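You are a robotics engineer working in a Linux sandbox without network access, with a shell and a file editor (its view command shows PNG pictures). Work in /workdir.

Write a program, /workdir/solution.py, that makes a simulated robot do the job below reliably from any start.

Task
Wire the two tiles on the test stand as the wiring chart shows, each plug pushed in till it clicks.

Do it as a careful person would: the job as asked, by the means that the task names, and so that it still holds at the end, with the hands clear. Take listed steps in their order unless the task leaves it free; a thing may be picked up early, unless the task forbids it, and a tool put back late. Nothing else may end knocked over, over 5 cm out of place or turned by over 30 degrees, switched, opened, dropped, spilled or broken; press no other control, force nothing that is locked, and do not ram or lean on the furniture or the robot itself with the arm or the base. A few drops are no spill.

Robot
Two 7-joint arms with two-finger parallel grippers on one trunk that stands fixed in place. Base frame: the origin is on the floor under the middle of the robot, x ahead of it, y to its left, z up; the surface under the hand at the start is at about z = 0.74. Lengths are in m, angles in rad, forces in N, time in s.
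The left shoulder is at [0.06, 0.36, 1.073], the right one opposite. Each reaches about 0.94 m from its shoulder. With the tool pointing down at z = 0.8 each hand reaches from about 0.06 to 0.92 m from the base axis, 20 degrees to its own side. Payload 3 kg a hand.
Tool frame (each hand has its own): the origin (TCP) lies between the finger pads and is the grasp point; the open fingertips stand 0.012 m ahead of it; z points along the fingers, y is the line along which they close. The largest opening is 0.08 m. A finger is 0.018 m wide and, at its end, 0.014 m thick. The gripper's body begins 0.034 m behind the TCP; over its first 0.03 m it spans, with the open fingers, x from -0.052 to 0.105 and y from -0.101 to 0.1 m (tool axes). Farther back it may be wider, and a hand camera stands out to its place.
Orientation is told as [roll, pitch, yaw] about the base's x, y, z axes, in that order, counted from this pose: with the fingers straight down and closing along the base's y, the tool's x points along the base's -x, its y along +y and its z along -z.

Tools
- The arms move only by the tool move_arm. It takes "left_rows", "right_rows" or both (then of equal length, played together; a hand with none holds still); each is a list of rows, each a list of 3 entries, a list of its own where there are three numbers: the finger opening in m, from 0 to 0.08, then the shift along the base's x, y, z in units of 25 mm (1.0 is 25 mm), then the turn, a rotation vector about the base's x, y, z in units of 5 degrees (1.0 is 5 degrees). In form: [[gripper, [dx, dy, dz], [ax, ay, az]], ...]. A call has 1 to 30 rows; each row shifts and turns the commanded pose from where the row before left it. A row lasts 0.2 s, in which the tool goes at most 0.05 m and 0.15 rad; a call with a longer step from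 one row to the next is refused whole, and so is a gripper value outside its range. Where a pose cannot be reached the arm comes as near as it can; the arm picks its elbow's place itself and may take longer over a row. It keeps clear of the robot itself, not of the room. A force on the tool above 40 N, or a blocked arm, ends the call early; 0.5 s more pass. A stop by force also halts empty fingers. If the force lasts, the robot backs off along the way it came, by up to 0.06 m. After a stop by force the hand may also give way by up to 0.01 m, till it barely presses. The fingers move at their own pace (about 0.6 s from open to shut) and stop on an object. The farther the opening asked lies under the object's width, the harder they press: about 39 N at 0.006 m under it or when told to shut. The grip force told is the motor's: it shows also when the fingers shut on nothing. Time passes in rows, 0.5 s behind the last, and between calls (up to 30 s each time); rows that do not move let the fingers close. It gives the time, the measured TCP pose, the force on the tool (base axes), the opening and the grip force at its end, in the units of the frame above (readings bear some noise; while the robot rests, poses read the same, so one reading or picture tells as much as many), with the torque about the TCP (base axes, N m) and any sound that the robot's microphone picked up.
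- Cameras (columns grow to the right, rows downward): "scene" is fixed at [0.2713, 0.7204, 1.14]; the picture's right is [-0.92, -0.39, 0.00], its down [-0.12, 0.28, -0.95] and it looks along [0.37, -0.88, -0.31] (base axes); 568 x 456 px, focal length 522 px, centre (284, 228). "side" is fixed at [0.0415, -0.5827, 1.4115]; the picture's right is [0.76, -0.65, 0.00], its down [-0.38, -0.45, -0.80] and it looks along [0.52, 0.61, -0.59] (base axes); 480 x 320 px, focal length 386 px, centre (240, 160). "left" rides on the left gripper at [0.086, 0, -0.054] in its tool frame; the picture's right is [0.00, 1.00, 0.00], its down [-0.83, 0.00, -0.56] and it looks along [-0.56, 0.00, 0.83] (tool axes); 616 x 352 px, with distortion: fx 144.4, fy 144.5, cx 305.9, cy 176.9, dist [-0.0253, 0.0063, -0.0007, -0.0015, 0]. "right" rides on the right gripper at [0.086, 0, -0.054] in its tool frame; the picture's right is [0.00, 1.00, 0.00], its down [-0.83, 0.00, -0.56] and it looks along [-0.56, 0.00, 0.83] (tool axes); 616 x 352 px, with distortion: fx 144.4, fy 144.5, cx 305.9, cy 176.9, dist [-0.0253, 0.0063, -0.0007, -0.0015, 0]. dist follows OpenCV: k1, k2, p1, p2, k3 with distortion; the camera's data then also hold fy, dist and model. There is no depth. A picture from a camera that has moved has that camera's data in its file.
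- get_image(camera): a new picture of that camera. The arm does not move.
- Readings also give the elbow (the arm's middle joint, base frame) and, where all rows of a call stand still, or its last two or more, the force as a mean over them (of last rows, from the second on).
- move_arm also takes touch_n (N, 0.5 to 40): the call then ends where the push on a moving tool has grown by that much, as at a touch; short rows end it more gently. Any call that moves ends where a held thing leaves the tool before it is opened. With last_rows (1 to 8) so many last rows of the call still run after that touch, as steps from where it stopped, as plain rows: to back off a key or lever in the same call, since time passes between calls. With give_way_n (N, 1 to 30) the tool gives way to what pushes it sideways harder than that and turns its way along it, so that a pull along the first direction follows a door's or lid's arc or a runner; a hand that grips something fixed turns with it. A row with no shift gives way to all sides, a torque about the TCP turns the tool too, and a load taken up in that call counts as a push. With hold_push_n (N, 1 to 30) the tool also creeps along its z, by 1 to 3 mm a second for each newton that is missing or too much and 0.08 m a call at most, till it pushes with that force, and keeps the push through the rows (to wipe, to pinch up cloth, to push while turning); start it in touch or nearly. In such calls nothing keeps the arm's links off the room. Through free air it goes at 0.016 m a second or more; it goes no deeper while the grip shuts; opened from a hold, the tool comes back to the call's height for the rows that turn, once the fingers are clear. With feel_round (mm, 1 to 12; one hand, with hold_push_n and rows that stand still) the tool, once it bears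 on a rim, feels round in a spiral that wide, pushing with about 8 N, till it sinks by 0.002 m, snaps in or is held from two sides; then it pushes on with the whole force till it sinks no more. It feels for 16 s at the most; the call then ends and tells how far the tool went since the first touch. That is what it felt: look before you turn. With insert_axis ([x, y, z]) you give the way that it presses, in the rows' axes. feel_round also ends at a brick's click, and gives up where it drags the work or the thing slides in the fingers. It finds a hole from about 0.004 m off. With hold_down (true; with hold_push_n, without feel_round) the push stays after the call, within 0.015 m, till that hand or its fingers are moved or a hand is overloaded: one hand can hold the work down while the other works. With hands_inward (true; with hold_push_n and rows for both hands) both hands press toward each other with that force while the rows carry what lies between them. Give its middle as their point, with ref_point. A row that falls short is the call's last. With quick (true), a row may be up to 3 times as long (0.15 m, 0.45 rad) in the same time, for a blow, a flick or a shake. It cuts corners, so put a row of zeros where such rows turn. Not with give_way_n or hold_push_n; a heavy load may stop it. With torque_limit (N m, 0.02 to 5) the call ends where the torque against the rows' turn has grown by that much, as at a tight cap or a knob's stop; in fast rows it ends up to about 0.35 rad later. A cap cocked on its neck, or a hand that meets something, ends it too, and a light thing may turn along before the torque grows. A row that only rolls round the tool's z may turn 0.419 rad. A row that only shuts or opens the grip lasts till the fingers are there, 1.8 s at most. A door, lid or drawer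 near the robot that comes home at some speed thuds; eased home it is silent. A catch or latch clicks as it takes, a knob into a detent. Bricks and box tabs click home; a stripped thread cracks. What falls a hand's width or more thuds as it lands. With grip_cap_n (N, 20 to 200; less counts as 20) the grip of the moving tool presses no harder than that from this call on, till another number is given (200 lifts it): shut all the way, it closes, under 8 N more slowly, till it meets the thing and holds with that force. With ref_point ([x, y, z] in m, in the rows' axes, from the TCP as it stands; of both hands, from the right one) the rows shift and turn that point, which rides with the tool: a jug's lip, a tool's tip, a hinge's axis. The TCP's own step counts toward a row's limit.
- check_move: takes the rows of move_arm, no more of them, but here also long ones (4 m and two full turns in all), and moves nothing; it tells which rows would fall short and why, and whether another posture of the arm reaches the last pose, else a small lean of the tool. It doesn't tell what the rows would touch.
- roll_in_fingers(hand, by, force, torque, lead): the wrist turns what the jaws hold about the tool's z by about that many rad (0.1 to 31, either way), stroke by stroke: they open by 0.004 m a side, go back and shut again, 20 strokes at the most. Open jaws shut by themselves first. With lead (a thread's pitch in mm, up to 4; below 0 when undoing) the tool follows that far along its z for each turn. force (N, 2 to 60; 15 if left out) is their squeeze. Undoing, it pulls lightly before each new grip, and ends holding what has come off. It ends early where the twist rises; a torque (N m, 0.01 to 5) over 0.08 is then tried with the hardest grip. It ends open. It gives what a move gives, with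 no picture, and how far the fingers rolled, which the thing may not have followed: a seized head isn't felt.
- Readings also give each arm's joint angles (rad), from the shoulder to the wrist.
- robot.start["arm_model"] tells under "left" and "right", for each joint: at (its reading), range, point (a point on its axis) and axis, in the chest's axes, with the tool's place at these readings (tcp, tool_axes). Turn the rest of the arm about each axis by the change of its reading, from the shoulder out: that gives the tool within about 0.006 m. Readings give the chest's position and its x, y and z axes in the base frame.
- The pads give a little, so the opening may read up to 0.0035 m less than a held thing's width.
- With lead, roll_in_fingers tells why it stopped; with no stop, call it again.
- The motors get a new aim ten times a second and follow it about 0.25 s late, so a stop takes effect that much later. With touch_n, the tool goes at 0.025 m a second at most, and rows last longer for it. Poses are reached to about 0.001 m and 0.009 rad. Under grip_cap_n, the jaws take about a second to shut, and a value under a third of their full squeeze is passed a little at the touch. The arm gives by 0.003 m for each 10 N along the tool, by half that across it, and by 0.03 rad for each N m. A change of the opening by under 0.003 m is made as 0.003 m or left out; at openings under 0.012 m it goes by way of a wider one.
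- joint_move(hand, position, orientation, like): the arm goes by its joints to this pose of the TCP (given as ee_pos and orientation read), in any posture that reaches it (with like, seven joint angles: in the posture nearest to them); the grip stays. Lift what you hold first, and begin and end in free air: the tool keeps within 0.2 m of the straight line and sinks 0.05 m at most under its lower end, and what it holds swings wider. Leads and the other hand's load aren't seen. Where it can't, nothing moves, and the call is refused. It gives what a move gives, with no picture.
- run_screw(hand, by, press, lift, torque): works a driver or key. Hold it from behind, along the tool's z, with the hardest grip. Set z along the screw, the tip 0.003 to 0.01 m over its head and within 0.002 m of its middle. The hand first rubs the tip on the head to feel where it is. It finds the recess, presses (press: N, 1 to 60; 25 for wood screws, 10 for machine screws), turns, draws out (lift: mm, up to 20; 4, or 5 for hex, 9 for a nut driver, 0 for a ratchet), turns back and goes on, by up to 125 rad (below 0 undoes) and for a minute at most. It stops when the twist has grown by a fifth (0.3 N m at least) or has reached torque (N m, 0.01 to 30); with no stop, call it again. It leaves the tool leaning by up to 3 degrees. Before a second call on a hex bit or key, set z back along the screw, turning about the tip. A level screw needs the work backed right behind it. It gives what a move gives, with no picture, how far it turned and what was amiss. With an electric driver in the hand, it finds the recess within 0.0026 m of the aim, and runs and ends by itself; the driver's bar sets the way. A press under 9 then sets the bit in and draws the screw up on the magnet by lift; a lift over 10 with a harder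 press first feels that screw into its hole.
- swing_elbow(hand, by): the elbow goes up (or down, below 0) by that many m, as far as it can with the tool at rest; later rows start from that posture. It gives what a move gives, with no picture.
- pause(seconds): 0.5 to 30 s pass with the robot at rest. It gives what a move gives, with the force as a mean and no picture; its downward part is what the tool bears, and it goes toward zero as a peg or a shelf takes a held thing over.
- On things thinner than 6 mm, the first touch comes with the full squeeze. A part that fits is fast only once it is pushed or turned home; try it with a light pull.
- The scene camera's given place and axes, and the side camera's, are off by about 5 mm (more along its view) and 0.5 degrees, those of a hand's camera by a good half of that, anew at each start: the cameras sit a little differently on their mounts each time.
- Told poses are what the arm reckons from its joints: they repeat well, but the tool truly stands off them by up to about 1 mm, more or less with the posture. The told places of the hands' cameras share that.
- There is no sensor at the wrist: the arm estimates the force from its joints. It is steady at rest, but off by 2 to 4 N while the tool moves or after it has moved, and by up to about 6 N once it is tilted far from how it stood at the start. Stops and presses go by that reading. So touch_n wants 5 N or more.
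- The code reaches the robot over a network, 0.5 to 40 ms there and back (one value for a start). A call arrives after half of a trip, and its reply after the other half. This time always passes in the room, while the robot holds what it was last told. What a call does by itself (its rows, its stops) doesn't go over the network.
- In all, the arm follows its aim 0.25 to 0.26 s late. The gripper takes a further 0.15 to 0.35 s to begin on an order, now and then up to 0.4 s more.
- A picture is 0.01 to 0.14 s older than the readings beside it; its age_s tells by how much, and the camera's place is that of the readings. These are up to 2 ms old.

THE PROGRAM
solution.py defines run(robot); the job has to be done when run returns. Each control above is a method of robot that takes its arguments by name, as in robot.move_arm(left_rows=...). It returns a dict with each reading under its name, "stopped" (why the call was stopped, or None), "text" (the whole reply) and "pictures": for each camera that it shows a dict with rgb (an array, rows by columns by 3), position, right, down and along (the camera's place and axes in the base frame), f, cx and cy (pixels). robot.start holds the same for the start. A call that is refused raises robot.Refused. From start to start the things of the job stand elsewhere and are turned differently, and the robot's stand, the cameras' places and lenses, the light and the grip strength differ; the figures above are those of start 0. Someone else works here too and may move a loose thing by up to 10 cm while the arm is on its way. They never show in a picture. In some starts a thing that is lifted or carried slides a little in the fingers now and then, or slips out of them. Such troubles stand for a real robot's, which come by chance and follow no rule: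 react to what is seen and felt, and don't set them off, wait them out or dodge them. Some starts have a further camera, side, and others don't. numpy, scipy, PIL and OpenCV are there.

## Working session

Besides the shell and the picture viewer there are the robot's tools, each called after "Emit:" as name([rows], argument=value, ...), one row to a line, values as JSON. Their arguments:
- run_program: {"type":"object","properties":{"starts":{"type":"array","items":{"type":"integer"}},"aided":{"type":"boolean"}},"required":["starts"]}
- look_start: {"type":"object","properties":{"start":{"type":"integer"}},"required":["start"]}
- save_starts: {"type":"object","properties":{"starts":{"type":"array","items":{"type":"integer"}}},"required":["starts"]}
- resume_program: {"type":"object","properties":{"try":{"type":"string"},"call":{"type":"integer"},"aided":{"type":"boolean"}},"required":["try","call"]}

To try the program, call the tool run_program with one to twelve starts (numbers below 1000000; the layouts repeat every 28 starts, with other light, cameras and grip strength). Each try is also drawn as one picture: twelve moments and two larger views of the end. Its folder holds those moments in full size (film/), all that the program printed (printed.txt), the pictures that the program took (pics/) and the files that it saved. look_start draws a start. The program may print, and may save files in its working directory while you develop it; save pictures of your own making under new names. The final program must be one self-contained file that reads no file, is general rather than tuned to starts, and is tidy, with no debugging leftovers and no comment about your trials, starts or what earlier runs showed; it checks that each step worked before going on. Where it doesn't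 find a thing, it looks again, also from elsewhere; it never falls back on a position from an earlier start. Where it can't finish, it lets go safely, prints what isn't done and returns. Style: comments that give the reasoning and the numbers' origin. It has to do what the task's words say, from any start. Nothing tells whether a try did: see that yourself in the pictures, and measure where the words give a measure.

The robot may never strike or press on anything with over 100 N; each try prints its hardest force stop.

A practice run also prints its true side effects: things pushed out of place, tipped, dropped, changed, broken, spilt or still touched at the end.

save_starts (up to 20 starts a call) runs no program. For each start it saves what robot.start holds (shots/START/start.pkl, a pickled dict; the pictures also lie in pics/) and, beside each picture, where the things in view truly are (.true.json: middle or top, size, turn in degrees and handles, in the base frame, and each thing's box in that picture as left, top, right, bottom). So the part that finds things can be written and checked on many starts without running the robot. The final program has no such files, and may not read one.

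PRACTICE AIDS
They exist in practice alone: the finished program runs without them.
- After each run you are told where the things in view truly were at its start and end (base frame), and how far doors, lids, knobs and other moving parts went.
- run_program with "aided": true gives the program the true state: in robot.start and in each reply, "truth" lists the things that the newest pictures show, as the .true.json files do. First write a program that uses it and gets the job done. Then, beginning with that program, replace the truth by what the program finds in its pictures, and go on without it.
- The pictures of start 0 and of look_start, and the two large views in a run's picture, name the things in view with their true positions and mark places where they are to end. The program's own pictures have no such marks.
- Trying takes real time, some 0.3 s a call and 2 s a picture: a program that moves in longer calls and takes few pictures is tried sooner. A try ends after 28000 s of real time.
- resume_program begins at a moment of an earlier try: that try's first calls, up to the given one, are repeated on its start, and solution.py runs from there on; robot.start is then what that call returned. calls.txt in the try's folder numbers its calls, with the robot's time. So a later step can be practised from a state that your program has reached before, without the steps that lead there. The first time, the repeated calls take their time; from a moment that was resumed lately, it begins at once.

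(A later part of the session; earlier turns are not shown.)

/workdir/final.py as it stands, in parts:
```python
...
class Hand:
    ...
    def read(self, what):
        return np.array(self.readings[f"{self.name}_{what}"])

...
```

```bash
cd /workdir && sed -n 421,800p final.py
```

```text
    return hidden


def find_plugs(view, stand, colour, seated):
    """The loose plugs of a colour. One whose nose and tail are hard to tell is given both ways round."""
    step, right, out = 0.002, stand.right, -stand.inward
    points = lattice(stand.lying(stand.local(view.eye)[0]), right, out, (-0.36, 0.36), (-0.1, 0.36), step)
    hidden = hidden_from(view.eye, stand, points, seated)
    image = view.sample(colour, points) * ~hidden
    covered = view.sample(OTHER_COLOUR[colour], points) * (cv2.GaussianBlur(image, (0, 0), 3) > 0.2)

    # Candidates have colour on the body and on the tail, and none beside the body or before the nose.
    offsets = lattice(np.zeros(3), right, out, (-0.036, 0.037), (-0.036, 0.037), step)
    headings, scores = rad(np.arange(0, 360, 15)), []
    for heading in headings:
        a, b = offsets @ along(heading), np.abs(offsets @ along(heading + np.pi / 2))
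        body, beside, before, tail = (zone / zone.sum() for zone in (
            (np.abs(a) < 0.012) & (b < 0.0055), (np.abs(a) < 0.012) & (b > 0.012) & (b < 0.018),
            (a > 0.02) & (a < 0.028) & (b < 0.005), (a < -0.017) & (a > -0.034) & (b < 0.003)))
        scores.append(cv2.filter2D(image, -1, body - 0.5 * beside - 0.3 * before + 0.3 * tail)
                      + cv2.filter2D(covered, -1, 0.8 * body))

    best, plugs = np.max(scores, 0) * view.shows(points, 12) * ~hidden, []
    for _ in range(8):          # there are four plugs of a colour; the rest is room for false candidates
        cell = np.unravel_index(best.argmax(), best.shape)
        if best[cell] < 0.65:   # half of the full score
            break
        heading = headings[np.argmax([score[cell] for score in scores])]
        plugs += [fit_plug(Plug(colour, points[cell], heading + flip), [view], (0.006, 0.006, 0, 0.4, 0))
                  for flip in (0, np.pi)]
        a, b = np.moveaxis(np.abs((points - points[cell]) @ turn(UP * heading)), -1, 0)[:2]
        best[(a < 0.03) & (b < 0.013)] = 0

    def outdone(plug, other):
        same_way = abs(wrap(plug.heading - other.heading)) < np.pi / 2
        return plug.coincides(other) and other.likeness > plug.likeness + (0 if same_way else 0.2)

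    return [plug for plug in plugs if plug.likeness > 0.55 and not any(outdone(plug, other) for other in plugs)]


# ----------------------------------------------------------------------------------------------------------------------
# Pairing the plugs. Leads of a colour look alike and may cross, so only the cord tells which two plugs are one lead.
# ----------------------------------------------------------------------------------------------------------------------

STRIDE = 0.005          # the step in which cords are followed; a step over bare mat costs 2
UNSEEN = 60             # the cost at which a lead is no longer believed: that of half a cord over bare mat
CLEAR_MARGIN = 8        # a pairing is sure when each other pairing costs this much more: 20 mm of missing cord


class Cords:
    """The cords of one colour in a view, as they appear on the bench."""

    def __init__(self, view, colour):
        self.eye, self.step, self.height = view.eye, 0.0015, TABLE + 0.002      # a cord is about 3 mm thick
        self.corner = self.eye[:2] - (0.35, 0.6)
        points = lattice(np.r_[self.corner, self.height], along(0), along(np.pi / 2), (0, 0.8), (0, 1.2), self.step)
        own, other = (cv2.GaussianBlur(view.sample(c, points), (0, 0), 1.2) for c in (colour, OTHER_COLOUR[colour]))
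        # Under the other colour and outside the picture a cord may run unseen, so a step there costs only 0.8.
        self.cost = 2 * np.minimum(np.clip(1 - own / 0.7, 0, 1), np.clip(1 - other, 0.4, 1))
        self.cost[~view.shows(points, 2)] = 0.8

    def outlet(self, plug):
        """Where a plug's cord seems to set out on the bench, as x + iy, and in which direction."""
        relief = (plug.centre - plug.axes[:, 0] * back for back in (TAIL - 0.01, TAIL))
        a, b = (self.eye + (p - self.eye) * (self.eye[2] - self.height) / (self.eye[2] - p[2]) for p in relief)
        return complex(*b[:2]), np.angle(complex(*(b - a)[:2]))

    def follow(self, plug):
        """A beam search from a plug: for each stride, the 400 cheapest ways so far.

        A cord is stiff, so bends cost too. That takes the search straight through crossings.
        """
        place, heading = self.outlet(plug)
        places, headings, costs, stages = np.array([place]), np.array([heading]), np.zeros(1), []
        bends = rad(np.array([-34, -22, -14, -8, -4, 0, 4, 8, 14, 22, 34]))
        for _ in range(int(0.42 / STRIDE)):
            parents = np.repeat(np.arange(len(places)), len(bends))
            headings = (headings[:, None] + bends).ravel()
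            places = places[parents] + STRIDE * np.exp(1j * headings)
            cells = np.array([places.imag - self.corner[1], places.real - self.corner[0]]) / self.step
            costs = (costs[:, None] + (bends / rad(15)) ** 2).ravel()
            costs += map_coordinates(self.cost, cells, order=1, cval=2)
            # Of ways with nearly the same place and heading only the cheapest stays, which keeps the beam wide.
            order = np.argsort(costs)
            keys = np.array([cells[0] // 2, cells[1] // 2, headings % (2 * np.pi) // 0.15]).T @ [1e6, 1e2, 1]
            keep = order[np.sort(np.unique(keys[order], return_index=True)[1])[:400]]
            places, headings, costs = places[keep], headings[keep], costs[keep]
            stages.append((places, headings, costs, parents[keep]))
        return stages

    def join(self, stages, plug):
        """(cost, path) of the best of those ways that runs into this plug's tail after about a cord's length."""
        end, heading = self.outlet(plug)
        length, slack = (0.35, 0.03) if plug.socket else (CORD, 0.015)      # a cord that hangs nearer looks longer
        best = (np.inf, 0, 0)
        for k, (places, headings, costs, _) in enumerate(stages):
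            total = costs + np.abs(places - end) / 0.002 + (wrap(headings - heading - np.pi) / 0.4) ** 2
            total += (((k + 1) * STRIDE - length) / slack) ** 2
            best = min(best, (total.min(), k, total.argmin()))
        cost, k, i = best
        path = []
        for places, _, _, parents in stages[k::-1]:
            path.append([places[i].real, places[i].imag, self.height])
            i = parents[i]
        return cost, np.array(path[::-1])


def cord_offset(view, colour, point, heading):
    """The sideways shift from a point to the nearest cord that runs past it at this heading, within 20 mm."""
    points = lattice(point, along(heading + np.pi / 2), along(heading), (-0.02, 0.0205), (-0.004, 0.0045), 0.001)
    offsets = points.mean(0) - point
    return offsets[np.argmax(view.sample(colour, points).mean(0) - 15 * np.linalg.norm(offsets, axis=1))]


class Lead:
    """Two plugs and the path of their cord. The first plug is loose, the second may be in a socket."""

    def __init__(self, ends, path, cost):
        self.ends, self.path, self.cost, self.margin = ends, path, cost, np.inf

    def apart_from(self, other):
        return not any(a.coincides(b) for a in self.ends for b in other.ends)

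    def partner(self, plug):
        return self.ends[plug is self.ends[0]]

    def path_from(self, plug):
        return self.path if plug is self.ends[0] else self.path[::-1]


def find_leads(view, stand, colour, seated, strangers=()):
    """The leads of a colour that are still to be wired, each with its margin over the best pairing without it.

    Strangers are plugs as they lay before the last one went in. One that has not stirred since is hardly its partner.
    """
    links = [set(link) for link_colour, link in CHART if link_colour == colour and not set(link) <= seated]
    if not links:
        return []
    cords, loose = Cords(view, colour), find_plugs(view, stand, colour, seated)
    fixed = [Plug(colour, stand.point(SOCKETS[socket], 0.016), stand.heading, socket=socket)
             for link in links for socket in link & seated]
    leads = []
    for plug in loose:
        stages = cords.follow(plug)
        unstirred = max((np.exp(-(np.linalg.norm(plug.centre - old.centre) / 0.007) ** 2
                                - (wrap(plug.heading - old.heading) / rad(6)) ** 2) for old in strangers), default=0)
        for end in loose + fixed:
            if not end.coincides(plug):
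                cost, path = cords.join(stages, end)
                cost += 40 * sum(lack(p.likeness, 0.9) for p in (plug, end) if not p.socket)
                cost += 1.5 * CLEAR_MARGIN * unstirred * bool(end.socket)
                if cost < UNSEEN:
                    leads.append(Lead((plug, end), path, cost))

    # The leads are chosen together: no plug belongs to two, and there are only as many as the chart has left.
    choices = [[]] + [[lead] for lead in leads]
    if len(links) == 2:
        choices += [[a, b] for a, b in combinations(leads, 2) if a.apart_from(b)]
    choices = [c for c in choices if sum(not lead.ends[1].socket for lead in c) <= len(links) - len(fixed)]

    def total(choice):
        return sum(lead.cost - UNSEEN for lead in choice)

    best = min(choices, key=total)
    for lead in best:
        rivals = [c for c in choices if not any(set(other.ends) == set(lead.ends) for other in c)]
        lead.margin = min(map(total, rivals)) - total(best)
    return best


# ----------------------------------------------------------------------------------------------------------------------
# The arms
# ----------------------------------------------------------------------------------------------------------------------

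FREE_AIR = TABLE + 0.19     # above the stand's top even if joint_move sinks by its 0.05 m
CARRY = TABLE + 0.122       # a plug carried this high clears the wired cords, and the camera looks down on the sockets
SKIM = TABLE + 0.035        # a plug carried this low clears lying things, and its cord stays on the bench
TUG = 9                     # a touch that ends a move: twice the error of the force reading while the tool moves
STILL = (np.zeros(3), np.zeros(3))


class Setback(Exception):
    """A step did not work. The job looks again and goes on from what it sees."""


class Arm:
    """An arm's kinematics, to choose a posture in which a whole course of poses is within reach.

    Between joint moves the arm only follows the tool, so a posture badly chosen runs into a joint's end on the way.
    """

    def __init__(self, readings, name):
        model = readings["arm_model"][name]
        self.side = 1 if name == "left" else -1
        self.chest = np.array(readings["chest position"])
        self.at, self.range = np.array(model["at"]), np.array(model["range"])
        self.points, self.axes = np.array(model["point"]), np.array(model["axis"])
        self.axes /= np.linalg.norm(self.axes, axis=1)[:, None]
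        self.tcp, self.tool = np.array(model["tcp"]), np.array(model["tool_axes"]).T
        self.shoulder = self.chest + self.points[0]

    def forward(self, joints):
        """The tool's place and axes, and each joint's point and axis. Joint 3 is the elbow, joint 4 the wrist."""
        rotation, shift, points, axes = np.eye(3), self.chest, [], []
        for point, axis, angle in zip(self.points, self.axes, joints - self.at):
            points.append(rotation @ point + shift)
            axes.append(rotation @ axis)
            rotation = rotation @ turn(axis * angle)
            shift = points[-1] - rotation @ point
        return rotation @ self.tcp + shift, rotation @ self.tool, np.array(points), np.array(axes)

    def solve(self, joints, pose, swing=None, rounds=4):
        """Damped least squares toward a pose; a radian counts as 0.3 m. Gives (joints, miss, the joints' points).

        The swing is a weak wish for how far the elbow stands out of the upright plane through shoulder and wrist.
        """
        for _ in range(rounds):
            place, tool, points, axes = self.forward(joints)
            miss = np.r_[pose[0] - place, 0.3 * cv2.Rodrigues(pose[1] @ tool.T)[0].ravel()]
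            jacobian, error = np.vstack([np.cross(axes, place - points).T, 0.3 * axes.T]), miss
            if swing is not None:
                out = np.cross(UP, points[4] - self.shoulder)
                out *= self.side / np.linalg.norm(out)
                row = np.cross(axes, points[3] - points) @ out * (np.arange(7) < 3)
                jacobian = np.vstack([jacobian, 0.1 * row])
                error = np.r_[miss, 0.1 * (swing - (points[3] - self.shoulder) @ out)]
            step = jacobian.T @ np.linalg.solve(jacobian @ jacobian.T + 2e-5 * np.eye(len(error)), error)
            size = np.abs(step).max()
            joints = np.clip(joints + step * min(1.0, 0.3 / (size + 1e-9)), *self.range.T)
            if size < 2e-3:
                break
        return joints, np.linalg.norm(miss), points

    def posture(self, pose, swing):
        """Solve from a guess with the elbow up, the shoulder turned to the place and the wrist to the heading."""
        reach = pose[0] - self.shoulder
        azimuth, heading = np.arctan2(reach[1], reach[0]), np.arctan2(-pose[1][1, 0], -pose[1][0, 0])
        guess = np.array([-self.side * azimuth, 0.5, 0, 1.9, 0, 0.6, self.side * (heading - azimuth)])
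        return self.solve(guess, pose, swing, 40)

    def reserve(self, joints, miss, points):
        """The least reserve of a posture, roughly in rad: below 0 it is too tight, and 0.15 is ample."""
        to_ends = min((joints - self.range[:, 0]).min(), (self.range[:, 1] - joints).min()) - 0.1
        to_straight = joints[3] - 0.55
        # A rack stands beside the robot, so the elbow and the forearm go at most 0.04 m outside the shoulder.
        to_rack = 0.40 - max(self.side * points[3, 1], self.side * points[3:5, 1].mean())
        return min(to_ends, to_straight, 4 * to_rack, 0.15) - 100 * max(0, miss - 0.003)

    def plan(self, poses):
        """(least reserve on the course, joints at its first pose) for the best of a few swings of the elbow."""
        best = (-np.inf, None)
        path = [pose for a, b in zip(poses, poses[1:]) for pose in between(a, b, 0.04, 0.15)]
        for swing in (0, -0.05, 0.05, -0.1, 0.1, -0.16):
            first = state = self.posture(poses[0], swing)
            score = self.reserve(*state)
            for pose in path:
                if score <= best[0]:
                    break
                state = self.solve(state[0], pose)
                score = min(score, self.reserve(*state))
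            score -= 0.5 * abs(swing)
            if score > best[0]:
                best = (score, first[0])
        return best


class Hand:
    """One hand with its arm and camera. Both hands keep the robot's latest reply in the same readings."""

    def __init__(self, robot, readings, name):
        self.robot, self.readings, self.name = robot, readings, name
        self.arm, self.camera = Arm(readings, name), Camera(readings["pictures"][name], self.pose)
        self.side = self.arm.side
        self.opening, self.clicked = 0.08, False
        self.stand = None       # the stand as this hand measures it, so that the arm's own error drops out

    def read(self, what):
        return np.array(self.readings[f"{self.name}_{what}"])

    @property
    def pose(self):
        return self.read("ee_pos"), Rotation.from_euler("xyz", self.read("orientation")).as_matrix() @ DOWN

    @property
    def holding(self):
        """The fingers are told to shut, and something keeps them at least half a cord's thickness apart."""
        return self.opening == 0 and self.read("width") > 0.0015

    def play(self, steps, **options):
        """Run (shift, turn) steps as rows, in move_arm's units of 25 mm and 5 degrees. Tells whether it was stopped."""
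        rows = [[self.opening, (shift / 0.025).tolist(), (np.degrees(spin) / 5).tolist()] for shift, spin in steps]
        for first in range(0, len(rows), 30):
            reply = self.robot.move_arm(**{f"{self.name}_rows": rows[first:first + 30]}, **options)
            self.readings.update(reply)
            self.clicked |= "snap" in (reply.get("heard") or "")
            if reply["stopped"]:
                return True
        return False

    def nudge(self, shift):
        """Shift the commanded pose slowly. Unlike move, this keeps the push that the arm's give has built up."""
        rows = int(np.linalg.norm(shift) / 0.0013) + 1
        return self.play([(shift / rows, np.zeros(3))] * rows)

    def move(self, *poses, **options):
        """Go through poses on straight lines, in rows a little under move_arm's limits of 0.05 m and 0.15 rad."""
        path = [self.pose]
        for pose in poses:
            path += between(path[-1], pose, 0.04, 0.13)
        return self.play([(b[0] - a[0], turn_between(a[1], b[1])) for a, b in zip(path, path[1:])], **options)

    def is_at(self, pose, within=0.005):
        return np.linalg.norm(self.pose[0] - pose[0]) <= within

    def reach(self, *poses, **options):
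        self.move(*poses, **options)
        if not self.is_at(poses[-1]):
            raise Setback(f"the {self.name} hand was held up on its way")

    def grip(self, opening):
        self.opening = opening
        if self.play([STILL]):      # a stop halts the fingers too
            self.play([STILL])

    def let_go(self):
        """Open only a little, so as not to push the neighbours about, and rise."""
        self.grip(min(max(self.opening, self.read("width") + 0.008), 0.08))
        self.move(at_height(self.pose, FREE_AIR))

    def can_follow(self, poses):
        """The course is within the arm's reach, and stays a gripper's width short of the other hand's parking place."""
        return all(self.side * place[1] > -0.25 for place, _ in poses) and self.arm.plan(poses)[0] > -0.05

    def travel(self, *poses):
        """Go through free air to the first pose, in a posture that suits those to follow."""
        if self.pose[0][2] < FREE_AIR - 0.01:
            self.reach(at_height(self.pose, FREE_AIR))
        place, axes = poses[0]
        with suppress(self.robot.Refused):      # where the joints find no way, the straight line is left
            self.readings.update(self.robot.joint_move(
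                hand=self.name, position=place.tolist(), like=self.arm.plan(poses)[1].tolist(),
                orientation=Rotation.from_matrix(axes @ DOWN).as_euler("xyz").tolist()))
        if not self.is_at(poses[0]):
            self.reach(poses[0])

    def park(self):
        """Wait high up and as far out as the forearm may go, out of the other hand's way."""
        pose = np.array([0.47, 0.42 * self.side, 1.1]), DOWN
        if not self.is_at(pose, 0.01):
            self.travel(pose)

    def look(self):
        self.play([STILL])          # a picture is older than the readings, so the arm comes to rest first
        return View(self.robot.get_image(camera=self.name)["pictures"][self.name]["rgb"], self.camera, self.pose)


# ----------------------------------------------------------------------------------------------------------------------
# Where there is room for the hand, and where a plug should lie
# ----------------------------------------------------------------------------------------------------------------------

# The fingers take a plug from above and behind. They must lean by 21 degrees or more for the gripper's body to clear
# the stand's top at a socket, and by 27 at the most for the camera to clear the bench at a lying plug. The full lean
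# holds a plug best against tipping nose up, and leaves the wrist 6 degrees to make up for it if it does.
LEAST_TILT, TILT, FULL_TILT = rad([21, 23, 27])
# The TCP from the body's middle: so high that the leaning fingertips just clear the bench, and so far back that they
# close on the middle of the body.
GRIP_POINT = np.array([-0.004, 0, 0.0085])
ROOM = 0.022            # between a plug's middle and a hanging cord: half a body, and half the cord's uncertainty

# The gripper in its tool frame: body (front, rear and the bulge opposite the camera), camera and half-open fingers.
HULL = np.vstack([box_points((-0.022, 0.022), (-0.101, 0.101), (-0.046, -0.034)),
                  box_points((-0.032, 0.032), (-0.101, 0.101), (-0.11, -0.058)),
                  box_points((-0.052, -0.03), (-0.03, 0.03), (-0.08, -0.044)),
                  box_points((0.075, 0.11), (-0.02, 0.02), (-0.09, -0.05)),
                  box_points((-0.009, 0.009), (-0.033, 0.033), (-0.034, 0.012))])
# A plug from above in its own frame: the body, and the line from strain relief to nose.
FOOTPRINT = np.vstack([box_points((-0.014, 0.014), (-0.008, 0.008), (0, 0)),
                       box_points((-TAIL, TAIL), (-0.004, 0.004), (0, 0))])

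# A way to take a plug. The slew turns the hand off the plug's heading; the closing pads then turn the plug in line.
```

```bash
cd /workdir && sed -n 801,1130p final.py
```

```text
Grip = namedtuple("Grip", "slew tilt opening")


def grip_pose(plug, grip):
    """The hand's pose for a grip. It follows the pitch of a plug that a twisted cord holds up at one end."""
    tilt = np.clip(grip.tilt + plug.pitch * np.cos(grip.slew), -rad(25), FULL_TILT)
    return plug.centre + plug.axes @ turn(UP * grip.slew) @ GRIP_POINT, leaning(plug.heading + grip.slew, tilt)


def in_rectangle(points, place, heading, ahead, aside):
    x, y, _ = ((points - place) @ turn(UP * heading)).T
    return ((x > ahead[0]) & (x < ahead[1]) & (np.abs(y) < aside)).any()


def under_fingers(points, place, heading, opening):
    """The fingertips are 18 mm wide and 14 mm thick; 2 to 3 mm are added all round."""
    return in_rectangle(points, place, heading, (-0.012, 0.015), opening / 2 + 0.016)


def under_camera(points, place, heading):
    """At the full lean, the camera's edge 0.12 m behind the TCP comes down to below the top of a lying plug."""
    return in_rectangle(points, place, heading, (-0.13, -0.1), 0.025)


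def hand_room(stand, pose, wired):
    """The gap between the gripper and the stand, with a plug standing 40 mm out of each wired socket."""
    points = stand.local(pose[0] + HULL @ pose[1].T)
    boxes = [STAND_BOX] + [((SOCKETS[s] - 0.008, 0, -SOCKET_HEIGHT), (SOCKETS[s] + 0.008, 0.04, 0.007)) for s in wired]
    return min(np.linalg.norm(np.maximum(lack(points, low), lack(high, points)), axis=1).min()
               for low, high in np.array(boxes))


def cord_room(stand, points, wired):
    """How far points on the bench are from being under the cords of wired sockets; below 0 inside a loop."""
    u, d, _ = np.moveaxis(stand.local(points), -1, 0)
    room = np.ones_like(u)
    for _, link in CHART:
        ends = [SOCKETS[socket] for socket in link if socket in wired]
        if len(ends) == 1:      # the cord comes straight out, and is down on the bench after 0.1 m
            room = np.minimum(room, np.hypot(u - ends[0], np.maximum(d - 0.1, 0)))
        elif ends:              # half an ellipse, not quite as deep as the cord would reach if it were drawn to a V
            half, drop = abs(ends[1] - ends[0]) / 2, SOCKET_HEIGHT - LYING
            depth = 0.85 * np.sqrt((CORD / 2) ** 2 - half ** 2 - drop ** 2)
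            x, y = u - np.mean(ends), np.maximum(d - 0.04, 1e-6)
            room = np.minimum(room, np.hypot(x, y) * (1 - 1 / np.hypot(x / half, y / depth)))
    return room


class Scene:
    """What one view from above shows on the bench. The first lead is the one that is being wired."""

    def __init__(self, view, stand, leads):
        self.view, self.stand, self.leads = view, stand, leads
        self.loose = [plug for lead in leads for plug in lead.ends if not plug.socket]

    def plug_points(self, but=None):
        outlines = [plug.centre + FOOTPRINT @ plug.axes.T for plug in self.loose if plug is not but]
        return np.vstack([np.empty((0, 3)), *outlines])

    def cord_points(self, but=None):
        return np.vstack([lead.path_from(but)[6:] if but in lead.ends else lead.path for lead in self.leads])


class Site:
    """A loose plug in its scene, and the ways to bring it to a better place, which is to last while these are wired.

    A place's fault is in metres of detour: a wish counts a few times the distance by which it is missed, a must 20
    times or more.
    """

    def __init__(self, scene, lead, plug, wired, socket=None):
        self.scene, self.stand, self.plug, self.wired = scene, scene.stand, plug, wired
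        self.path, self.partner = lead.path_from(plug), lead.partner(plug)
        self.toward = self.stand.lying(SOCKETS[socket], 0.1) if socket else plug.centre
        # A map of the distance to the nearest other plug or cord, as far out as is safely short of the bench's edge.
        self.step, self.span = 0.002, (-0.45, 0.45)
        points = lattice(self.stand.lying(0), self.stand.right, -self.stand.inward, self.span, (0, 0.27), self.step)
        empty = (sum(scene.view.sample(colour, points - UP * 0.005) for colour in COLOURS) < 0.5).astype(np.uint8)
        cv2.polylines(empty, [self.cells(self.path).round().astype(np.int32)], False, 1, 6)
        cv2.circle(empty, self.cells(plug.centre).round().astype(int).tolist(), 12, 1, -1)
        self.gaps = distance_to(empty == 0) * self.step
        self.places = points[::5, ::5].reshape(-1, 3)

    def cells(self, points):
        return (self.stand.local(points)[..., :2] - (self.span[0], 0)) / self.step

    def gap(self, points):
        return map_coordinates(self.gaps, self.cells(np.atleast_2d(points)).T[::-1], order=1, mode="nearest")

    def fault(self, places):
        u, d, _ = self.stand.local(places).T
        span = np.linalg.norm(places - self.partner.centre, axis=1)
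        # It must lie clear of the wired cords, far enough out for the gripper to turn, and before the stand.
        fault = 20 * (lack(cord_room(self.stand, places, self.wired), 0.04) + lack(d, 0.095) + lack(0.33, np.abs(u)))
        # It should lie well out, with room for the fingers, and near where it has to go.
        fault += 3 * lack(0.16, d) + 5 * lack(self.gap(places), 0.035) + np.linalg.norm(places - self.toward, axis=1)
        # The cord must stay slack from a seated partner; a loose partner should be neither crowded nor pulled along.
        return fault + (20 * lack(0.25, span) if self.partner.socket else 3 * lack(span, 0.07) + lack(0.2, span))

    def spots(self):
        """The four best places, apart from each other, in case the arm cannot reach the first."""
        faults, spots = self.fault(self.places), []
        for _ in range(4):
            spots.append(self.places[faults.argmin()])
            faults[np.linalg.norm(self.places - spots[-1], axis=1) < 0.045] = np.inf
        return spots

    def drags(self, seated):
        """(where to pinch the cord, its heading there, where to take it), best first. The plug trails behind."""
        stand, places, drags = self.stand, self.places, []
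        offsets = self.plug.centre - places
        distances = np.linalg.norm(offsets, axis=1)
        for k in range(3, min(len(self.path) - 10, 36), 2):
            point, trail = self.path[k], TAIL + (k + 1) * STRIDE
            faults = self.fault(places + offsets * np.minimum(1, trail / np.maximum(distances, 1e-6))[:, None])
            faults += 0.3 * np.linalg.norm(places - point, axis=1)
            # The hand must stay off the stand and the wired cords, and go far enough to take the plug along.
            faults += 20 * (lack(stand.local(places)[:, 1], 0.08) + lack(distances, trail + 0.02))
            for share in (0.3, 0.6, 1):
                faults += 20 * lack(cord_room(stand, point + share * (places - point), seated), 0.015)
            if self.partner.socket:     # a taut cord would pull the stand along
                outlet = self.partner.centre - TAIL * stand.inward
                faults += 40 * lack(CORD - k * STRIDE - 0.025, np.linalg.norm(places - outlet, axis=1))
            # The pinch needs room, also from the cord's own other parts, and a short trail is steered best.
            rest = np.r_[self.path[:max(k - 8, 0)], self.path[k + 8:]]
            gap = min(self.gap(point)[0], np.linalg.norm(rest - point, axis=1).min())
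            fault = faults.min() + 40 * lack(cord_room(stand, point, seated), ROOM) + 15 * lack(gap, 0.025)
            fault += 0.5 * trail
            if self.partner.socket:     # farther from the plug the cord may be on its way up to the socket
                fault += 8 * lack(0.09, trail)
            course = self.path[k - 2] - self.path[k + 2]
            drags.append((fault, point, np.arctan2(course[1], course[0]), places[faults.argmin()]))
        return [drag[1:] for drag in sorted(drags, key=lambda drag: drag[0])]

    def rakes(self, seated):
        """(from, to) for the shut fingertips, to draw out a plug that lies crosswise within 0.14 m of the stand."""
        stand, rakes = self.stand, []
        things = np.vstack([self.scene.plug_points(), self.scene.cord_points()])
        gain = 0.14 - stand.local(self.plug.centre)[1]
        if gain < 0.015 or abs(wrap(self.plug.heading - stand.heading)) < rad(45):
            return []
        # The tips go down behind the body or else behind the cord, which gives the more the farther from the plug.
        for k, point in enumerate([self.plug.centre - 0.008 * self.plug.axes[:, 0], *self.path[:17:4]]):
            u, d, _ = stand.local(point)
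            behind = [stand.point(u, d - back) for back in np.arange(0.018, 0.05, 0.004)]
            free = [p for p in behind if not under_fingers(things, p - 0.003 * stand.inward, stand.heading, 0.004)]
            goal = stand.point(u, min(d + gain + 0.015 * (k - 1), 0.22))
            if free and cord_room(stand, np.linspace(free[0], goal, 6), seated).min() > 0.02:
                rakes.append((free[0], goal))
        return rakes


# ----------------------------------------------------------------------------------------------------------------------
# The job
# ----------------------------------------------------------------------------------------------------------------------

HOLD_DOWN = 24          # on the stand's top: its friction then takes a plug's push, and the arm's stop is 16 N away
GIVE = 0.0003           # the arm's give for each newton, from the robot's description
# Where to aim in turn, as u and h from the socket's middle: twice at the middle, then round it by what it forgives.
AIMS = ((0, 0), (0, 0), (0, 0.002), (0, -0.002), (0.002, 0), (-0.002, 0))


class Job:
    def __init__(self, robot):
        self.robot, readings = robot, dict(robot.start)
        self.left, self.right = self.hands = [Hand(robot, readings, name) for name in ("left", "right")]
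        self.stand, self.stand_known = None, False
        self.seated = set()     # the sockets in which a plug has clicked
        self.strangers = []     # see find_leads
        self.reached_for = []   # where the fingers went down since the last click, so that no failure is kept up
        self.askew = 0          # how often a plug has sat askew in the fingers since the last click

    def other(self, hand):
        return self.right if hand is self.left else self.left

    def nearer_first(self, point):
        return sorted(self.hands, key=lambda hand: -hand.side * point[1])

    def bring(self, hand, *poses):
        self.other(hand).park()
        hand.travel(*poses)

    def empty_sockets(self):
        return [name for name in SOCKETS if name not in self.seated]

    def unwired(self):
        return [(colour, link) for colour, link in CHART if not set(link) <= self.seated]

    def times_reached_for(self, point):
        return sum(np.linalg.norm((point - old)[:2]) < 0.012 for old in self.reached_for)

    # ---- Looking

    def locate_stand(self):
        """Look over the bench from one place after another, until two thirds of the sockets' score is seen."""
        for place in ((0.5, 0.05, 0.98), (0.5, -0.12, 0.98), (0.42, 0.18, 1.0), (0.56, -0.02, 1.02)):
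            hand = self.nearer_first(place)[0]
            self.bring(hand, (np.array(place), leaning(0, rad(10))))
            score, stand = search_stand(hand.look())
            if score > 6 and all(self.measure_stand(each, stand) for each in (hand, self.other(hand))):
                self.stand, self.stand_known = hand.stand, True
                return
        raise Setback("the test stand was not found")

    def measure_stand(self, hand, stand):
        """Measure the stand with a hand's camera and, the first time, that camera's mount along with it."""
        # The u on the hand's own side, d, h, turn and tilt of each view. The low ones are where the plugs will go
        # in, and are left out when cords hang there.
        low = [] if self.seated else [(0.06, 0.05, 0.02, 0, 23), (0.16, 0.05, 0.02, 0, 23)]
        places = [(0.12, 0.08, 0.13, 0, 10), (0.1, 0.06, 0.08, 0, 0), (0.06, 0.10, 0.06, -25, 23), *low,
                  (0.16, 0.10, 0.06, 25, 23)]
        views = []

        def pose(u, d, h, slew, tilt):
            return stand.point(-hand.side * u, d, h), leaning(stand.heading - hand.side * rad(slew), rad(tilt))

        def sightings():
            return [sighting for view in views for sighting in sight_sockets(view, stand, self.empty_sockets())]

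        self.bring(hand, *[pose(*place) for place in places])
        for place in places:
            hand.reach(pose(*place))
            views.append(hand.look())
            if len(views) == 2:     # the two high views must bear the stand out before the hand goes down before it
                if len(sightings()) < len(self.empty_sockets()) / 2:
                    return False
                stand, _ = fit_stand(stand, sightings(), 0.02)
        for _ in range(2):
            stand, miss = fit_stand(stand, sightings(), 0.02, None if hand.stand else hand.camera)
        if miss > 0.6:              # half as much again as a sighting's own error
            return False
        hand.stand = stand
        return True

    def overview(self, u, back=0.0):
        """Look down on the bench before the stand, from the usual distance or from so much farther back."""
        if not self.stand_known:
            self.locate_stand()
        # Leaning back by 10 degrees, the camera sees from the sockets to 0.34 m before them.
        pose = self.stand.point(u, 0.135 + back, 0.13), leaning(self.stand.heading, rad(-10))
        hand = self.nearer_first(pose[0])[0]
        self.bring(hand, pose)
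        view = hand.look()
        if not back:            # from farther away the sockets are too small to judge by
            self.check_stand(view, hand.stand, u)
        return view

    def check_stand(self, view, stand, u):
        """Check by the empty sockets that the stand is still in its place, and that no plug has come out."""
        sightings = sight_sockets(view, stand, SOCKETS)
        if sightings:           # a shift of less than half the sockets' search range is made up for when aiming
            moved = np.linalg.norm(fit_stand(stand, sightings, 0.01)[0].origin - stand.origin) > 0.007
        else:                   # fingers and cords can hide a few empty sockets, but not five
            moved = sum(abs(SOCKETS[name] - u) < 0.25 for name in self.empty_sockets()) > 4
        if moved:
            self.stand_known = False
            raise Setback("the test stand has moved")
        self.seated -= {name for _, name, _ in sightings}

    def across(self, lead):
        return np.mean([self.stand.local(plug.centre)[0] for plug in lead.ends])

    def find_lead(self, colour, link):
        """The scene round a link's lead: the one that is begun, or else the outermost one on the link's side."""
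        middle, begun, best = np.mean([SOCKETS[socket] for socket in link]), self.seated & set(link), None
        outward = -1 if middle < -0.01 else 1
        first = middle * (1.8 if colour == "red" else 0.6)      # red leads are best sought outside the yellow ones
        # A cord is lost where it leaves the picture, so further views are taken from the sides and from farther back.
        for offset, back in ((0, 0), (0.13, 0), (0, 0.09), (-0.13, 0), (0.24, 0.09), (-0.24, 0.09)):
            u = np.clip(first + outward * offset, -0.32, 0.32)
            view = self.overview(u, back)
            leads = find_leads(view, self.stand, colour, self.seated, self.strangers)
            fitting = [lead for lead in leads if {lead.ends[1].socket} - {None} == begun]
            if not fitting:
                continue
            lead = max(fitting, key=lambda lead: outward * self.across(lead))
            # One view is enough if the cord is followed well, the pairing is sure, and it is not seen from aside.
            doubt = lack(UNSEEN / 2, lead.cost) + lack(lead.margin, CLEAR_MARGIN)
            doubt += 200 * lack(0.16, abs(self.across(lead) - u))
            if not best or doubt < best[0]:
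                best = doubt, view, [lead] + [other for other in leads if other is not lead]
            if doubt == 0:
                break
        if not best:
            raise Setback(f"no {colour} lead was found")
        _, view, leads = best
        return Scene(view, self.stand, leads + find_leads(view, self.stand, OTHER_COLOUR[colour], self.seated))

    # ---- Choosing the next step

    def grips(self, scene, plug, wired, ways=((0, FULL_TILT), (0, TILT)), patience=2):
        """The best grips on a plug that have room while these sockets are wired. A way is (half turn, tilt)."""
        if cord_room(self.stand, plug.centre, wired) < ROOM or self.times_reached_for(plug.centre) >= patience:
            return []
        plugs, cords, rated = scene.plug_points(but=plug), scene.cord_points(but=plug), []
        # The play is what the open fingers leave beside the body: less where neighbours are close.
        for (rank, (flip, tilt)), slew, play in product(enumerate(ways), rad([0, 12, -12, 24, -24, 36, -36]),
                                                        (0.013, 0.006)):
            grip = Grip(flip + slew, tilt, WIDTH[plug.colour] / np.cos(slew) + 0.018 * abs(np.tan(slew)) + play)
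            pose = grip_pose(plug, grip)
            spot = pose[0], plug.heading + grip.slew
            blocked = under_fingers(plugs, *spot, grip.opening) or (tilt > TILT and under_camera(plugs, *spot))
            if not blocked and hand_room(self.stand, pose, wired) > 0.005:
                on_cord = under_fingers(cords, *spot, grip.opening)
                rated.append((abs(slew) + 0.1 * rank + 0.15 * (play < 0.01) + 0.5 * on_cord, grip))
        return [grip for _, grip in sorted(rated)[:8]]

    def first_end(self, lead, link):
        """Which plug goes first into which socket, so that its partner is left lying free: (plug, socket)."""
        ends = sorted(lead.ends, key=lambda plug: self.stand.local(plug.centre)[0])

        def trouble(i, j):
            """The partner should not be pulled along, nor end under the hanging cord; left is best put to left."""
            u, partner = SOCKETS[link[j]], ends[1 - i]
            span = np.linalg.norm(self.stand.point(u, 0.04) - partner.centre + TAIL * partner.axes[:, 0])
            aside = (self.stand.local(partner.centre)[0] - u) * (1 - 2 * i)
            way = abs(self.stand.local(ends[i].centre)[0] - u)
            return lack(0.17, span) + 1.5 * lack(aside, 0.07) + 0.04 * (i != j) + 0.05 * way

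        i, j = min(product((0, 1), repeat=2), key=lambda choice: trouble(*choice))
        return ends[i], link[j]

    def clear_way(self, scene, link):
        """Move one plug of another lead that this link's cord would bury or shut in. Tells whether it did."""
        after = self.seated | set(link)
        for lead in scene.leads[1:]:
            for plug in (end for end in lead.ends if not end.socket):
                buried = cord_room(self.stand, plug.centre, link) < ROOM
                if buried or (self.grips(scene, plug, self.seated) and not self.grips(scene, plug, after)):
                    # A red plug has to stay free through both yellow links.
```

```bash
cd /workdir && sed -n 1131,1458p final.py
```

```text
                    before_it = {s for colour, sockets in CHART for s in sockets if colour == "yellow" != plug.colour}
                    if self.relocate(Site(scene, lead, plug, after | before_it)):
                        return True
        return False

    def advance(self, colour, link, make_room):
        """Take one step toward a link: put a plug in, or move one to a better place."""
        scene = self.find_lead(colour, link)
        lead = scene.leads[0]
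        if make_room and self.clear_way(scene, link):
            return
        sure = lead.margin >= CLEAR_MARGIN
        if lead.ends[1].socket:
            plug, (socket,) = lead.ends[0], set(link) - self.seated
        else:
            plug, socket = self.first_end(lead, link)
            partner, (second,), then = lead.partner(plug), set(link) - {socket}, self.seated | {socket}
            if make_room and not self.grips(scene, partner, then):
                if self.relocate(Site(scene, lead, partner, then, second)):
                    return
            self.strangers = [end for end in scene.loose if end is not plug and not (end is partner and sure)]
        site = Site(scene, lead, plug, self.seated, socket)
        # The second plug decides what is joined. While its pairing is unsure it is only moved, which shows its cord.
        if sure or not lead.ends[1].socket:
            # Each hand serves the sockets of its own half, which leaves the other half to the holding hand.
            hands = [hand for hand in self.nearer_first(plug.centre + self.stand.point(SOCKETS[socket]))
                     if hand.side * SOCKETS[socket] <= 0]
            for grip, hand in product(self.grips(scene, plug, self.seated), hands):
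                home = self.stand.point(SOCKETS[socket], 0.017, GRIP_POINT[2]), leaning(self.stand.heading, grip.tilt)
                onward = [self.stage(socket, grip), home]
                if hand.can_follow(self.course(grip_pose(plug, grip), onward)):
                    self.connect(hand, site, grip, socket, onward)
                    return
        if not self.relocate(site):
            self.reached_for.clear()
            raise Setback("neither hand can get at the plug or its cord")

    # ---- Taking a plug and putting it down

    def course(self, pose, onward):
        """Down to a grip's pose, up again, out from the stand if it lies beside it, and on through further poses."""
        (u, d, _), height = self.stand.local(pose[0]), max(onward[0][0][2], pose[0][2])
        clear = self.stand.point(u, max(d, 0.05)), pose[1]
        return [at_height(pose, FREE_AIR), pose, at_height(pose, height), at_height(clear, height), *onward]

    def close_in(self, hand, site, grip):
        """Measure a plug anew on the way down to it, from 0.14 m above the bench and from 0.05 m above the plug."""
        def checked(plug):
            if plug.likeness < 0.6:
                raise Setback("the plug is not where it was seen")
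            return plug

        seen, overview, lying = site.plug, site.scene.view, hand.stand.lying(0)[2]
        hand.reach(at_height(grip_pose(seen, grip), TABLE + 0.14))
        above = hand.look()
        plug = flat = fit_plug(Plug(seen.colour, np.r_[seen.centre[:2], lying], seen.heading), [above],
                               (0.01, 0.01, 0, 0.3, 0))
        if flat.likeness < 0.75:    # it may hang from its cord, higher up on the ray along which it was seen
            ray = overview.eye - seen.centre
            guesses = [Plug(seen.colour, seen.centre + ray * rise / ray[2], seen.heading)
                       for rise in (0.012, 0.024, 0.036)]
            plug = likeliest([flat] + [fit_plug(guess, [overview, above], (0.01, 0.01, 0.01, 0.3, 0.3))
                                       for guess in guesses])
        hand.reach((grip_pose(checked(plug), grip)[0] + UP * 0.05, hand.pose[1]), touch_n=TUG)
        near = hand.look()
        if plug is flat:
            plug = flat = fit_plug(flat, [near], (0.004, 0.004, 0, 0.3, 0), close=True)
        # Two views also give height and pitch. Where these are within their own error, lying flat is the surer fit.
        guesses = [plug, Plug(seen.colour, plug.centre + UP * 0.006, plug.heading, plug.pitch - 0.4)]
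        plug = likeliest(fit_plug(guess, [above, near], (0.006, 0.003, 0.006, 0.2, 0.3), close=True)
                         for guess in guesses)
        return checked(flat if abs(plug.pitch) < rad(5) and plug.centre[2] < lying + 0.003 else plug)

    def pick(self, hand, site, grip, onward):
        """Take a plug and carry it to the first onward pose. Gives its middle in the tool's frame."""
        self.reached_for.append(site.plug.centre)
        self.bring(hand, *self.course(grip_pose(site.plug, grip), onward))
        hand.opening = grip.opening
        plug = self.close_in(hand, site, grip)
        pose = grip_pose(plug, grip)
        if hand_room(self.stand, pose, self.seated) < 0.002:
            raise Setback("the plug lies too near the stand")
        hand.reach(shifted(pose, UP * 0.025), pose, touch_n=TUG)
        hand.grip(0)
        # A data plug on its side reads 2 mm narrower, and a cord caught beside the body 3 mm wider.
        if not -0.0015 < hand.read("width") - WIDTH[plug.colour] < 0.0025:
            raise Setback("the fingers did not close on the plug alone")
        pose = hand.pose
        for _ in range(2):          # a single stop may be the force reading's error; a second one is a taut cord
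            stopped = hand.move(*self.course(hand.pose, onward[:1])[2:], touch_n=TUG)
            if not hand.holding:
                raise Setback("the plug slipped out of the fingers")
            if not stopped:
                return (plug.centre - pose[0]) @ pose[1] * (1, 0, 1)        # the pads centre it between them
        self.put_down(hand, pose)
        raise Setback("a cord is caught")

    def put_down(self, hand, pose):
        """Lower a plug to just above the bench, or onto whatever lies there, before letting go."""
        for _ in range(3):
            hand.move(at_height(pose, hand.pose[0][2]), shifted(pose, UP * 0.002), touch_n=TUG)
            if hand.is_at(pose, 0.025) or not hand.holding:
                break
        hand.let_go()

    # ---- Moving a plug to a better place. Each way tells whether it could be used.

    def relocate(self, site):
        return self.carry(site) or self.rake(site) or self.drag(site)

    def carry(self, site):
        """Take the plug by any grip, also upright or from its nose, and lay it down pointing toward the stand."""
        plug, stand = site.plug, self.stand
        grips = self.grips(site.scene, plug, self.seated, list(product((0, np.pi), (TILT, 0))), patience=3)
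        for grip, spot, hand in product(grips, site.spots(), self.nearer_first(plug.centre)):
            held_heading = plug.heading + np.arctan(np.tan(grip.slew))
            swing = np.clip(wrap(stand.heading - held_heading), -rad(100), rad(100))    # what the wrist can turn
            source, goal = grip_pose(plug, grip), grip_pose(Plug(plug.colour, spot, plug.heading + swing), grip)
            low = at_height(goal, SKIM)
            free = stand.local(source[0])[1] > 0.03 and all(
                hand_room(stand, pose, self.seated) > 0.005 and cord_room(stand, pose[0], self.seated) > 0.015
                for pose in between(self.course(source, [low])[3], low, 0.02, 0.2))
            onward = [low if free else at_height(goal, CARRY), goal]
            if hand_room(stand, goal, self.seated) > 0.005 and hand.can_follow(self.course(source, onward)):
                self.pick(hand, site, grip, onward)
                self.put_down(hand, goal)
                return True
        return False

    def begin_stroke(self, source, goal, heading, tilt, lift, opening):
        """Bring a hand over the start of a stroke along the bench. Gives the hand and the stroke's poses, or None."""
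        tips = 0.012 * np.cos(tilt) + 0.009 * np.sin(tilt)          # the fingertips' lowest edge below the TCP
        axes = leaning(heading, tilt)
        for hand in self.nearer_first(source):
            low = hand.stand.origin[2] - SOCKET_HEIGHT + tips
            heights = FREE_AIR, low, low + lift, low + lift, low + lift / 3
            poses = [at_height((place, axes), z) for place, z in zip([source] * 3 + [goal] * 2, heights)]
            room = min(hand_room(self.stand, pose, self.seated) for pose in poses[1:])
            if not self.times_reached_for(source) and room > 0.004 and hand.can_follow(poses):
                self.reached_for.append(source)
                self.bring(hand, *poses)
                hand.opening = opening
                hand.reach(at_height(poses[1], TABLE + 0.08), touch_n=TUG)
                return hand, poses[1:]
        return None

    def rake(self, site):
        """Draw the plug away from the stand with the nearly shut fingertips."""
        for source, goal in site.rakes(self.seated):
            if stroke := self.begin_stroke(source, goal, self.stand.heading, TILT, 0, 0.004):
                hand, poses = stroke
                hand.move(poses[0], touch_n=TUG)
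                hand.move(poses[-1], touch_n=TUG)
                hand.move(shifted(hand.pose, 0.012 * self.stand.inward + 0.005 * UP), touch_n=TUG)   # come off it
                hand.move(at_height(hand.pose, FREE_AIR))
                return True
        return False

    def drag(self, site):
        """Pinch the cord where it lies free, and pull the plug out by it."""
        plugs, inward = site.scene.plug_points(), self.stand.heading
        for (source, heading, goal), flip in product(site.drags(self.seated), (0, np.pi)):
            heading = inward + np.arctan(np.tan(heading - inward)) + flip
            if under_fingers(plugs, source, heading, 0.024):
                continue
            if stroke := self.begin_stroke(source, goal, heading, 0, 0.01, 0.024):
                hand, (down, up, *onward) = stroke
                # A cord that arches is not where a slanting view puts it. From here the camera looks along it.
                offset = cord_offset(hand.look(), site.plug.colour, source, heading)
                hand.move(shifted(hand.pose, offset), shifted(down, offset), touch_n=TUG)
                hand.grip(0)
                if not hand.holding:
                    raise Setback("the fingers missed the cord")
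                hand.move(shifted(up, offset), *onward, touch_n=TUG)
                hand.grip(0.016)
                hand.let_go()
                return True
        return False

    # ---- Plugging in

    def stage(self, socket, grip, aside=0.0):
        """The pose before and above a socket from which the camera sees both the held plug and the sockets."""
        place = self.stand.point(SOCKETS[socket] + aside, 0.05)
        return at_height((place, leaning(self.stand.heading, grip.tilt)), CARRY)

    def connect(self, hand, site, grip, socket, onward):
        """Take a plug and push it into its socket. If it does not go in, it is laid back on the bench."""
        # The look is taken from a little aside, where the plug does not hide the socket, and first the cord's side.
        aside = 0.025 * np.sign(self.stand.local(site.partner.centre)[0] - SOCKETS[socket])
        held = self.pick(hand, site, grip, [self.stage(socket, grip, aside), *onward])
        try:
            for attempt, (u, h) in enumerate(AIMS):
                nose, axes = self.take_aim(hand, site.plug.colour, held, grip, trust=1 if attempt % 2 else 0.5)
                front = hand.stand.point(SOCKETS[socket] + u, 0.005, h) - axes @ nose, axes
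                hand.reach(self.stage(socket, grip))
                with self.stand_held_down(self.other(hand), socket):
                    # The first push is gentle. Later ones go as near to the arm's own stop at 40 N as a step allows.
                    if self.push_home(hand, front, *((22, 36) if attempt else (15, 30))):
                        self.seated.add(socket)
                        self.reached_for, self.askew = [], 0
                        hand.grip(0.026)        # 5 mm beside the body, and still clear of the next socket's plug
                        hand.move(shifted(hand.pose, UP * 0.06 - self.stand.inward * 0.015))
                        return
                aside = -aside
                hand.reach(self.stage(socket, grip, aside), touch_n=TUG)
            raise Setback("the plug does not go in")
        finally:
            if hand.holding:
                hand.move(self.stage(socket, grip), touch_n=2 * TUG)
                self.other(hand).park()
                goals = [grip_pose(Plug(site.plug.colour, spot, hand.stand.heading), grip._replace(slew=0))
                         for spot in site.spots()]
                self.put_down(hand, next((goal for goal in goals if hand.can_follow([hand.pose, goal])), goals[0]))

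    def take_aim(self, hand, colour, held, grip, trust):
        """Measure the sockets and the held plug in one picture, so that the camera's error is the same for both.

        Gives the nose's tip in the tool's frame, and the tool's axes that point the plug straight in. From behind,
        the plug is seen no better than it was on the bench, so a small slide is believed only as far as the trust.
        """
        view, (place, axes) = hand.look(), hand.pose
        if not hand.holding:
            raise Setback("the plug slipped out of the fingers")
        if sightings := sight_sockets(view, hand.stand, self.empty_sockets()):
            hand.stand, _ = fit_stand(hand.stand, sightings, 0.002)
        expected = Plug(colour, place + axes @ held, hand.stand.heading)
        plug = fit_plug(expected, [view], (0.001, 0.002, 0.003, 0, 0.2), close=True, pale=True)
        slide = (plug.centre - expected.centre) @ expected.axes
        # The wrist makes up for pitch between the least tilt and 34 degrees, and the socket takes 3 more.
        tilts = LEAST_TILT, rad(34)
        upright = tilts[0] - rad(3) < grip.tilt - plug.pitch < tilts[1] + rad(3)
        if plug.likeness < 0.5 or not upright or np.abs(slide).max() > 0.005:
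            self.askew += 1
            if self.askew % 3:      # where new grips change nothing, the picture may be wrong: the push will tell
                raise Setback("the plug sits askew in the fingers")
            trust = float(plug.likeness > 0.8)
        elif plug.pitch > rad(3) or abs(slide[2]) > 0.0025:         # beyond the fit's error, so it has truly slid
            trust = 1
        centre = expected.centre + expected.axes @ (slide * (trust, 1, trust))
        plug = Plug(colour, centre, expected.heading, trust * plug.pitch)
        # Pushed nose up, a plug buckles at the pads and jams, so the aim errs by a degree the other way.
        tilt = np.clip(grip.tilt - plug.pitch - rad(1), *tilts)
        return (plug.centre + TIP[colour] * plug.axes[:, 0] - place) @ axes, leaning(plug.heading, tilt)

    @contextmanager
    def stand_held_down(self, holder, socket):
        """Press the shut fingertips on the stand's top, at its front edge, where they also keep it from tipping."""
        # The holder keeps a gripper's width from the socket, and leans away from the other hand.
        u = np.clip(SOCKETS[socket] - holder.side * 0.22, -0.225, 0.225)
        heading = self.stand.heading - holder.side * rad(60)
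        top = holder.stand.point(u, -0.013, STAND_BOX[1][2] + 0.016), leaning(heading, rad(30))
        try:
            holder.travel(shifted(top, UP * 0.1 - along(heading) * 0.04), top)
            holder.opening = 0
            holder.reach(shifted(top, UP * 0.005))
            holder.play([STILL])
            wanted = holder.read("force")[2] + HOLD_DOWN            # counted from the reading in free air
            for _ in range(6):
                missing = wanted - holder.read("force")[2]
                if missing < 4:
                    break
                holder.nudge(-UP * min(0.005, 0.93 * missing * GIVE))
            if wanted - holder.read("force")[2] > HOLD_DOWN / 2:
                self.stand_known = False
                raise Setback("the stand is not under the holding hand")
            yield
        finally:
            holder.move(at_height(holder.pose, FREE_AIR + 0.04))

    def push_home(self, hand, front, at_rim, inside):
        """Push in from 5 mm before the socket in small steps until the click, or else draw back. Tells if it clicked.

        The two limits are for a nose that bears on the rim, within the first 3 mm, and for one that is inside.
        """
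        inward = hand.stand.inward
        hand.reach(shifted(front, UP * 0.015 - inward * 0.004), front, touch_n=TUG)
        hand.move(front)            # takes up what is left of the way, and gives a force reading at rest
        rest, hand.clicked = hand.read("force"), False
        for step in [0.005] * 2 + [0.002] * 14:     # in all: the gap, the nose's 12 mm and the arm's give at 40 N
            stopped = hand.nudge(inward * step)
            force, depth = (rest - hand.read("force")) @ inward, (hand.pose[0] - front[0]) @ inward - 0.005
            if hand.clicked or stopped or force > (at_rim if depth < 0.003 else inside):
                break
        if not stopped:             # ease off, or the hand would spring forward when the fingers open
            hand.nudge(-inward * max(0, force - 4) * 1.2 * GIVE)
        if not hand.clicked:
            hand.move(shifted(front, -inward * 0.004))
        return hand.clicked

    # ---- The whole job

    def attempt(self, what, step, *arguments):
        """Run a step. After a setback, say what it was and bring the hands up, empty."""
        try:
            step(*arguments)
        except (Setback, self.robot.Refused) as setback:
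            print(f"{what}: {setback}")
            for hand in self.hands:
                if hand.pose[0][2] < FREE_AIR - 0.01:
                    hand.let_go()

    def wire(self, colour, link):
        # With two leads of a colour half in, their loose ends could be mixed up.
        begun = [other for other_colour, other in self.unwired() if other_colour == colour and self.seated & set(other)]
        if begun and link not in begun:
            return
        for step in range(16):      # two steps would do; making room for others must not use up all of the rest
            if set(link) <= self.seated:
                return
            self.attempt(" - ".join(link), self.advance, colour, link, step < 7)

    def work(self):
        for _ in range(2):          # the second round is for what failed, or was found open at the last look
            for colour, link in self.unwired():
                self.wire(colour, link)
            for u in (-0.1, 0.1):
                self.attempt("last look", self.overview, u)
            if not self.unwired():
                break
        for hand in self.hands:
            self.attempt("parking", hand.park)
        missing = [" - ".join(link) for _, link in self.unwired()]
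        print("Not wired: " + "; ".join(missing) if missing else "All four leads clicked home.")


def run(robot):
    Job(robot).work()
```

```bash
cd /workdir && cp final.py solution.py && cp final.py old/final026.py && mkdir -p old/fin026 && cp fin/*.py old/fin026/ && python -c "import ast;ast.parse(open('solution.py').read());print('ok')" && grep -nE "open\(|pickle|truth|imwrite|\.save\(" solution.py; awk 'length>120' solution.py | wc -l
```

```text
ok
0
```

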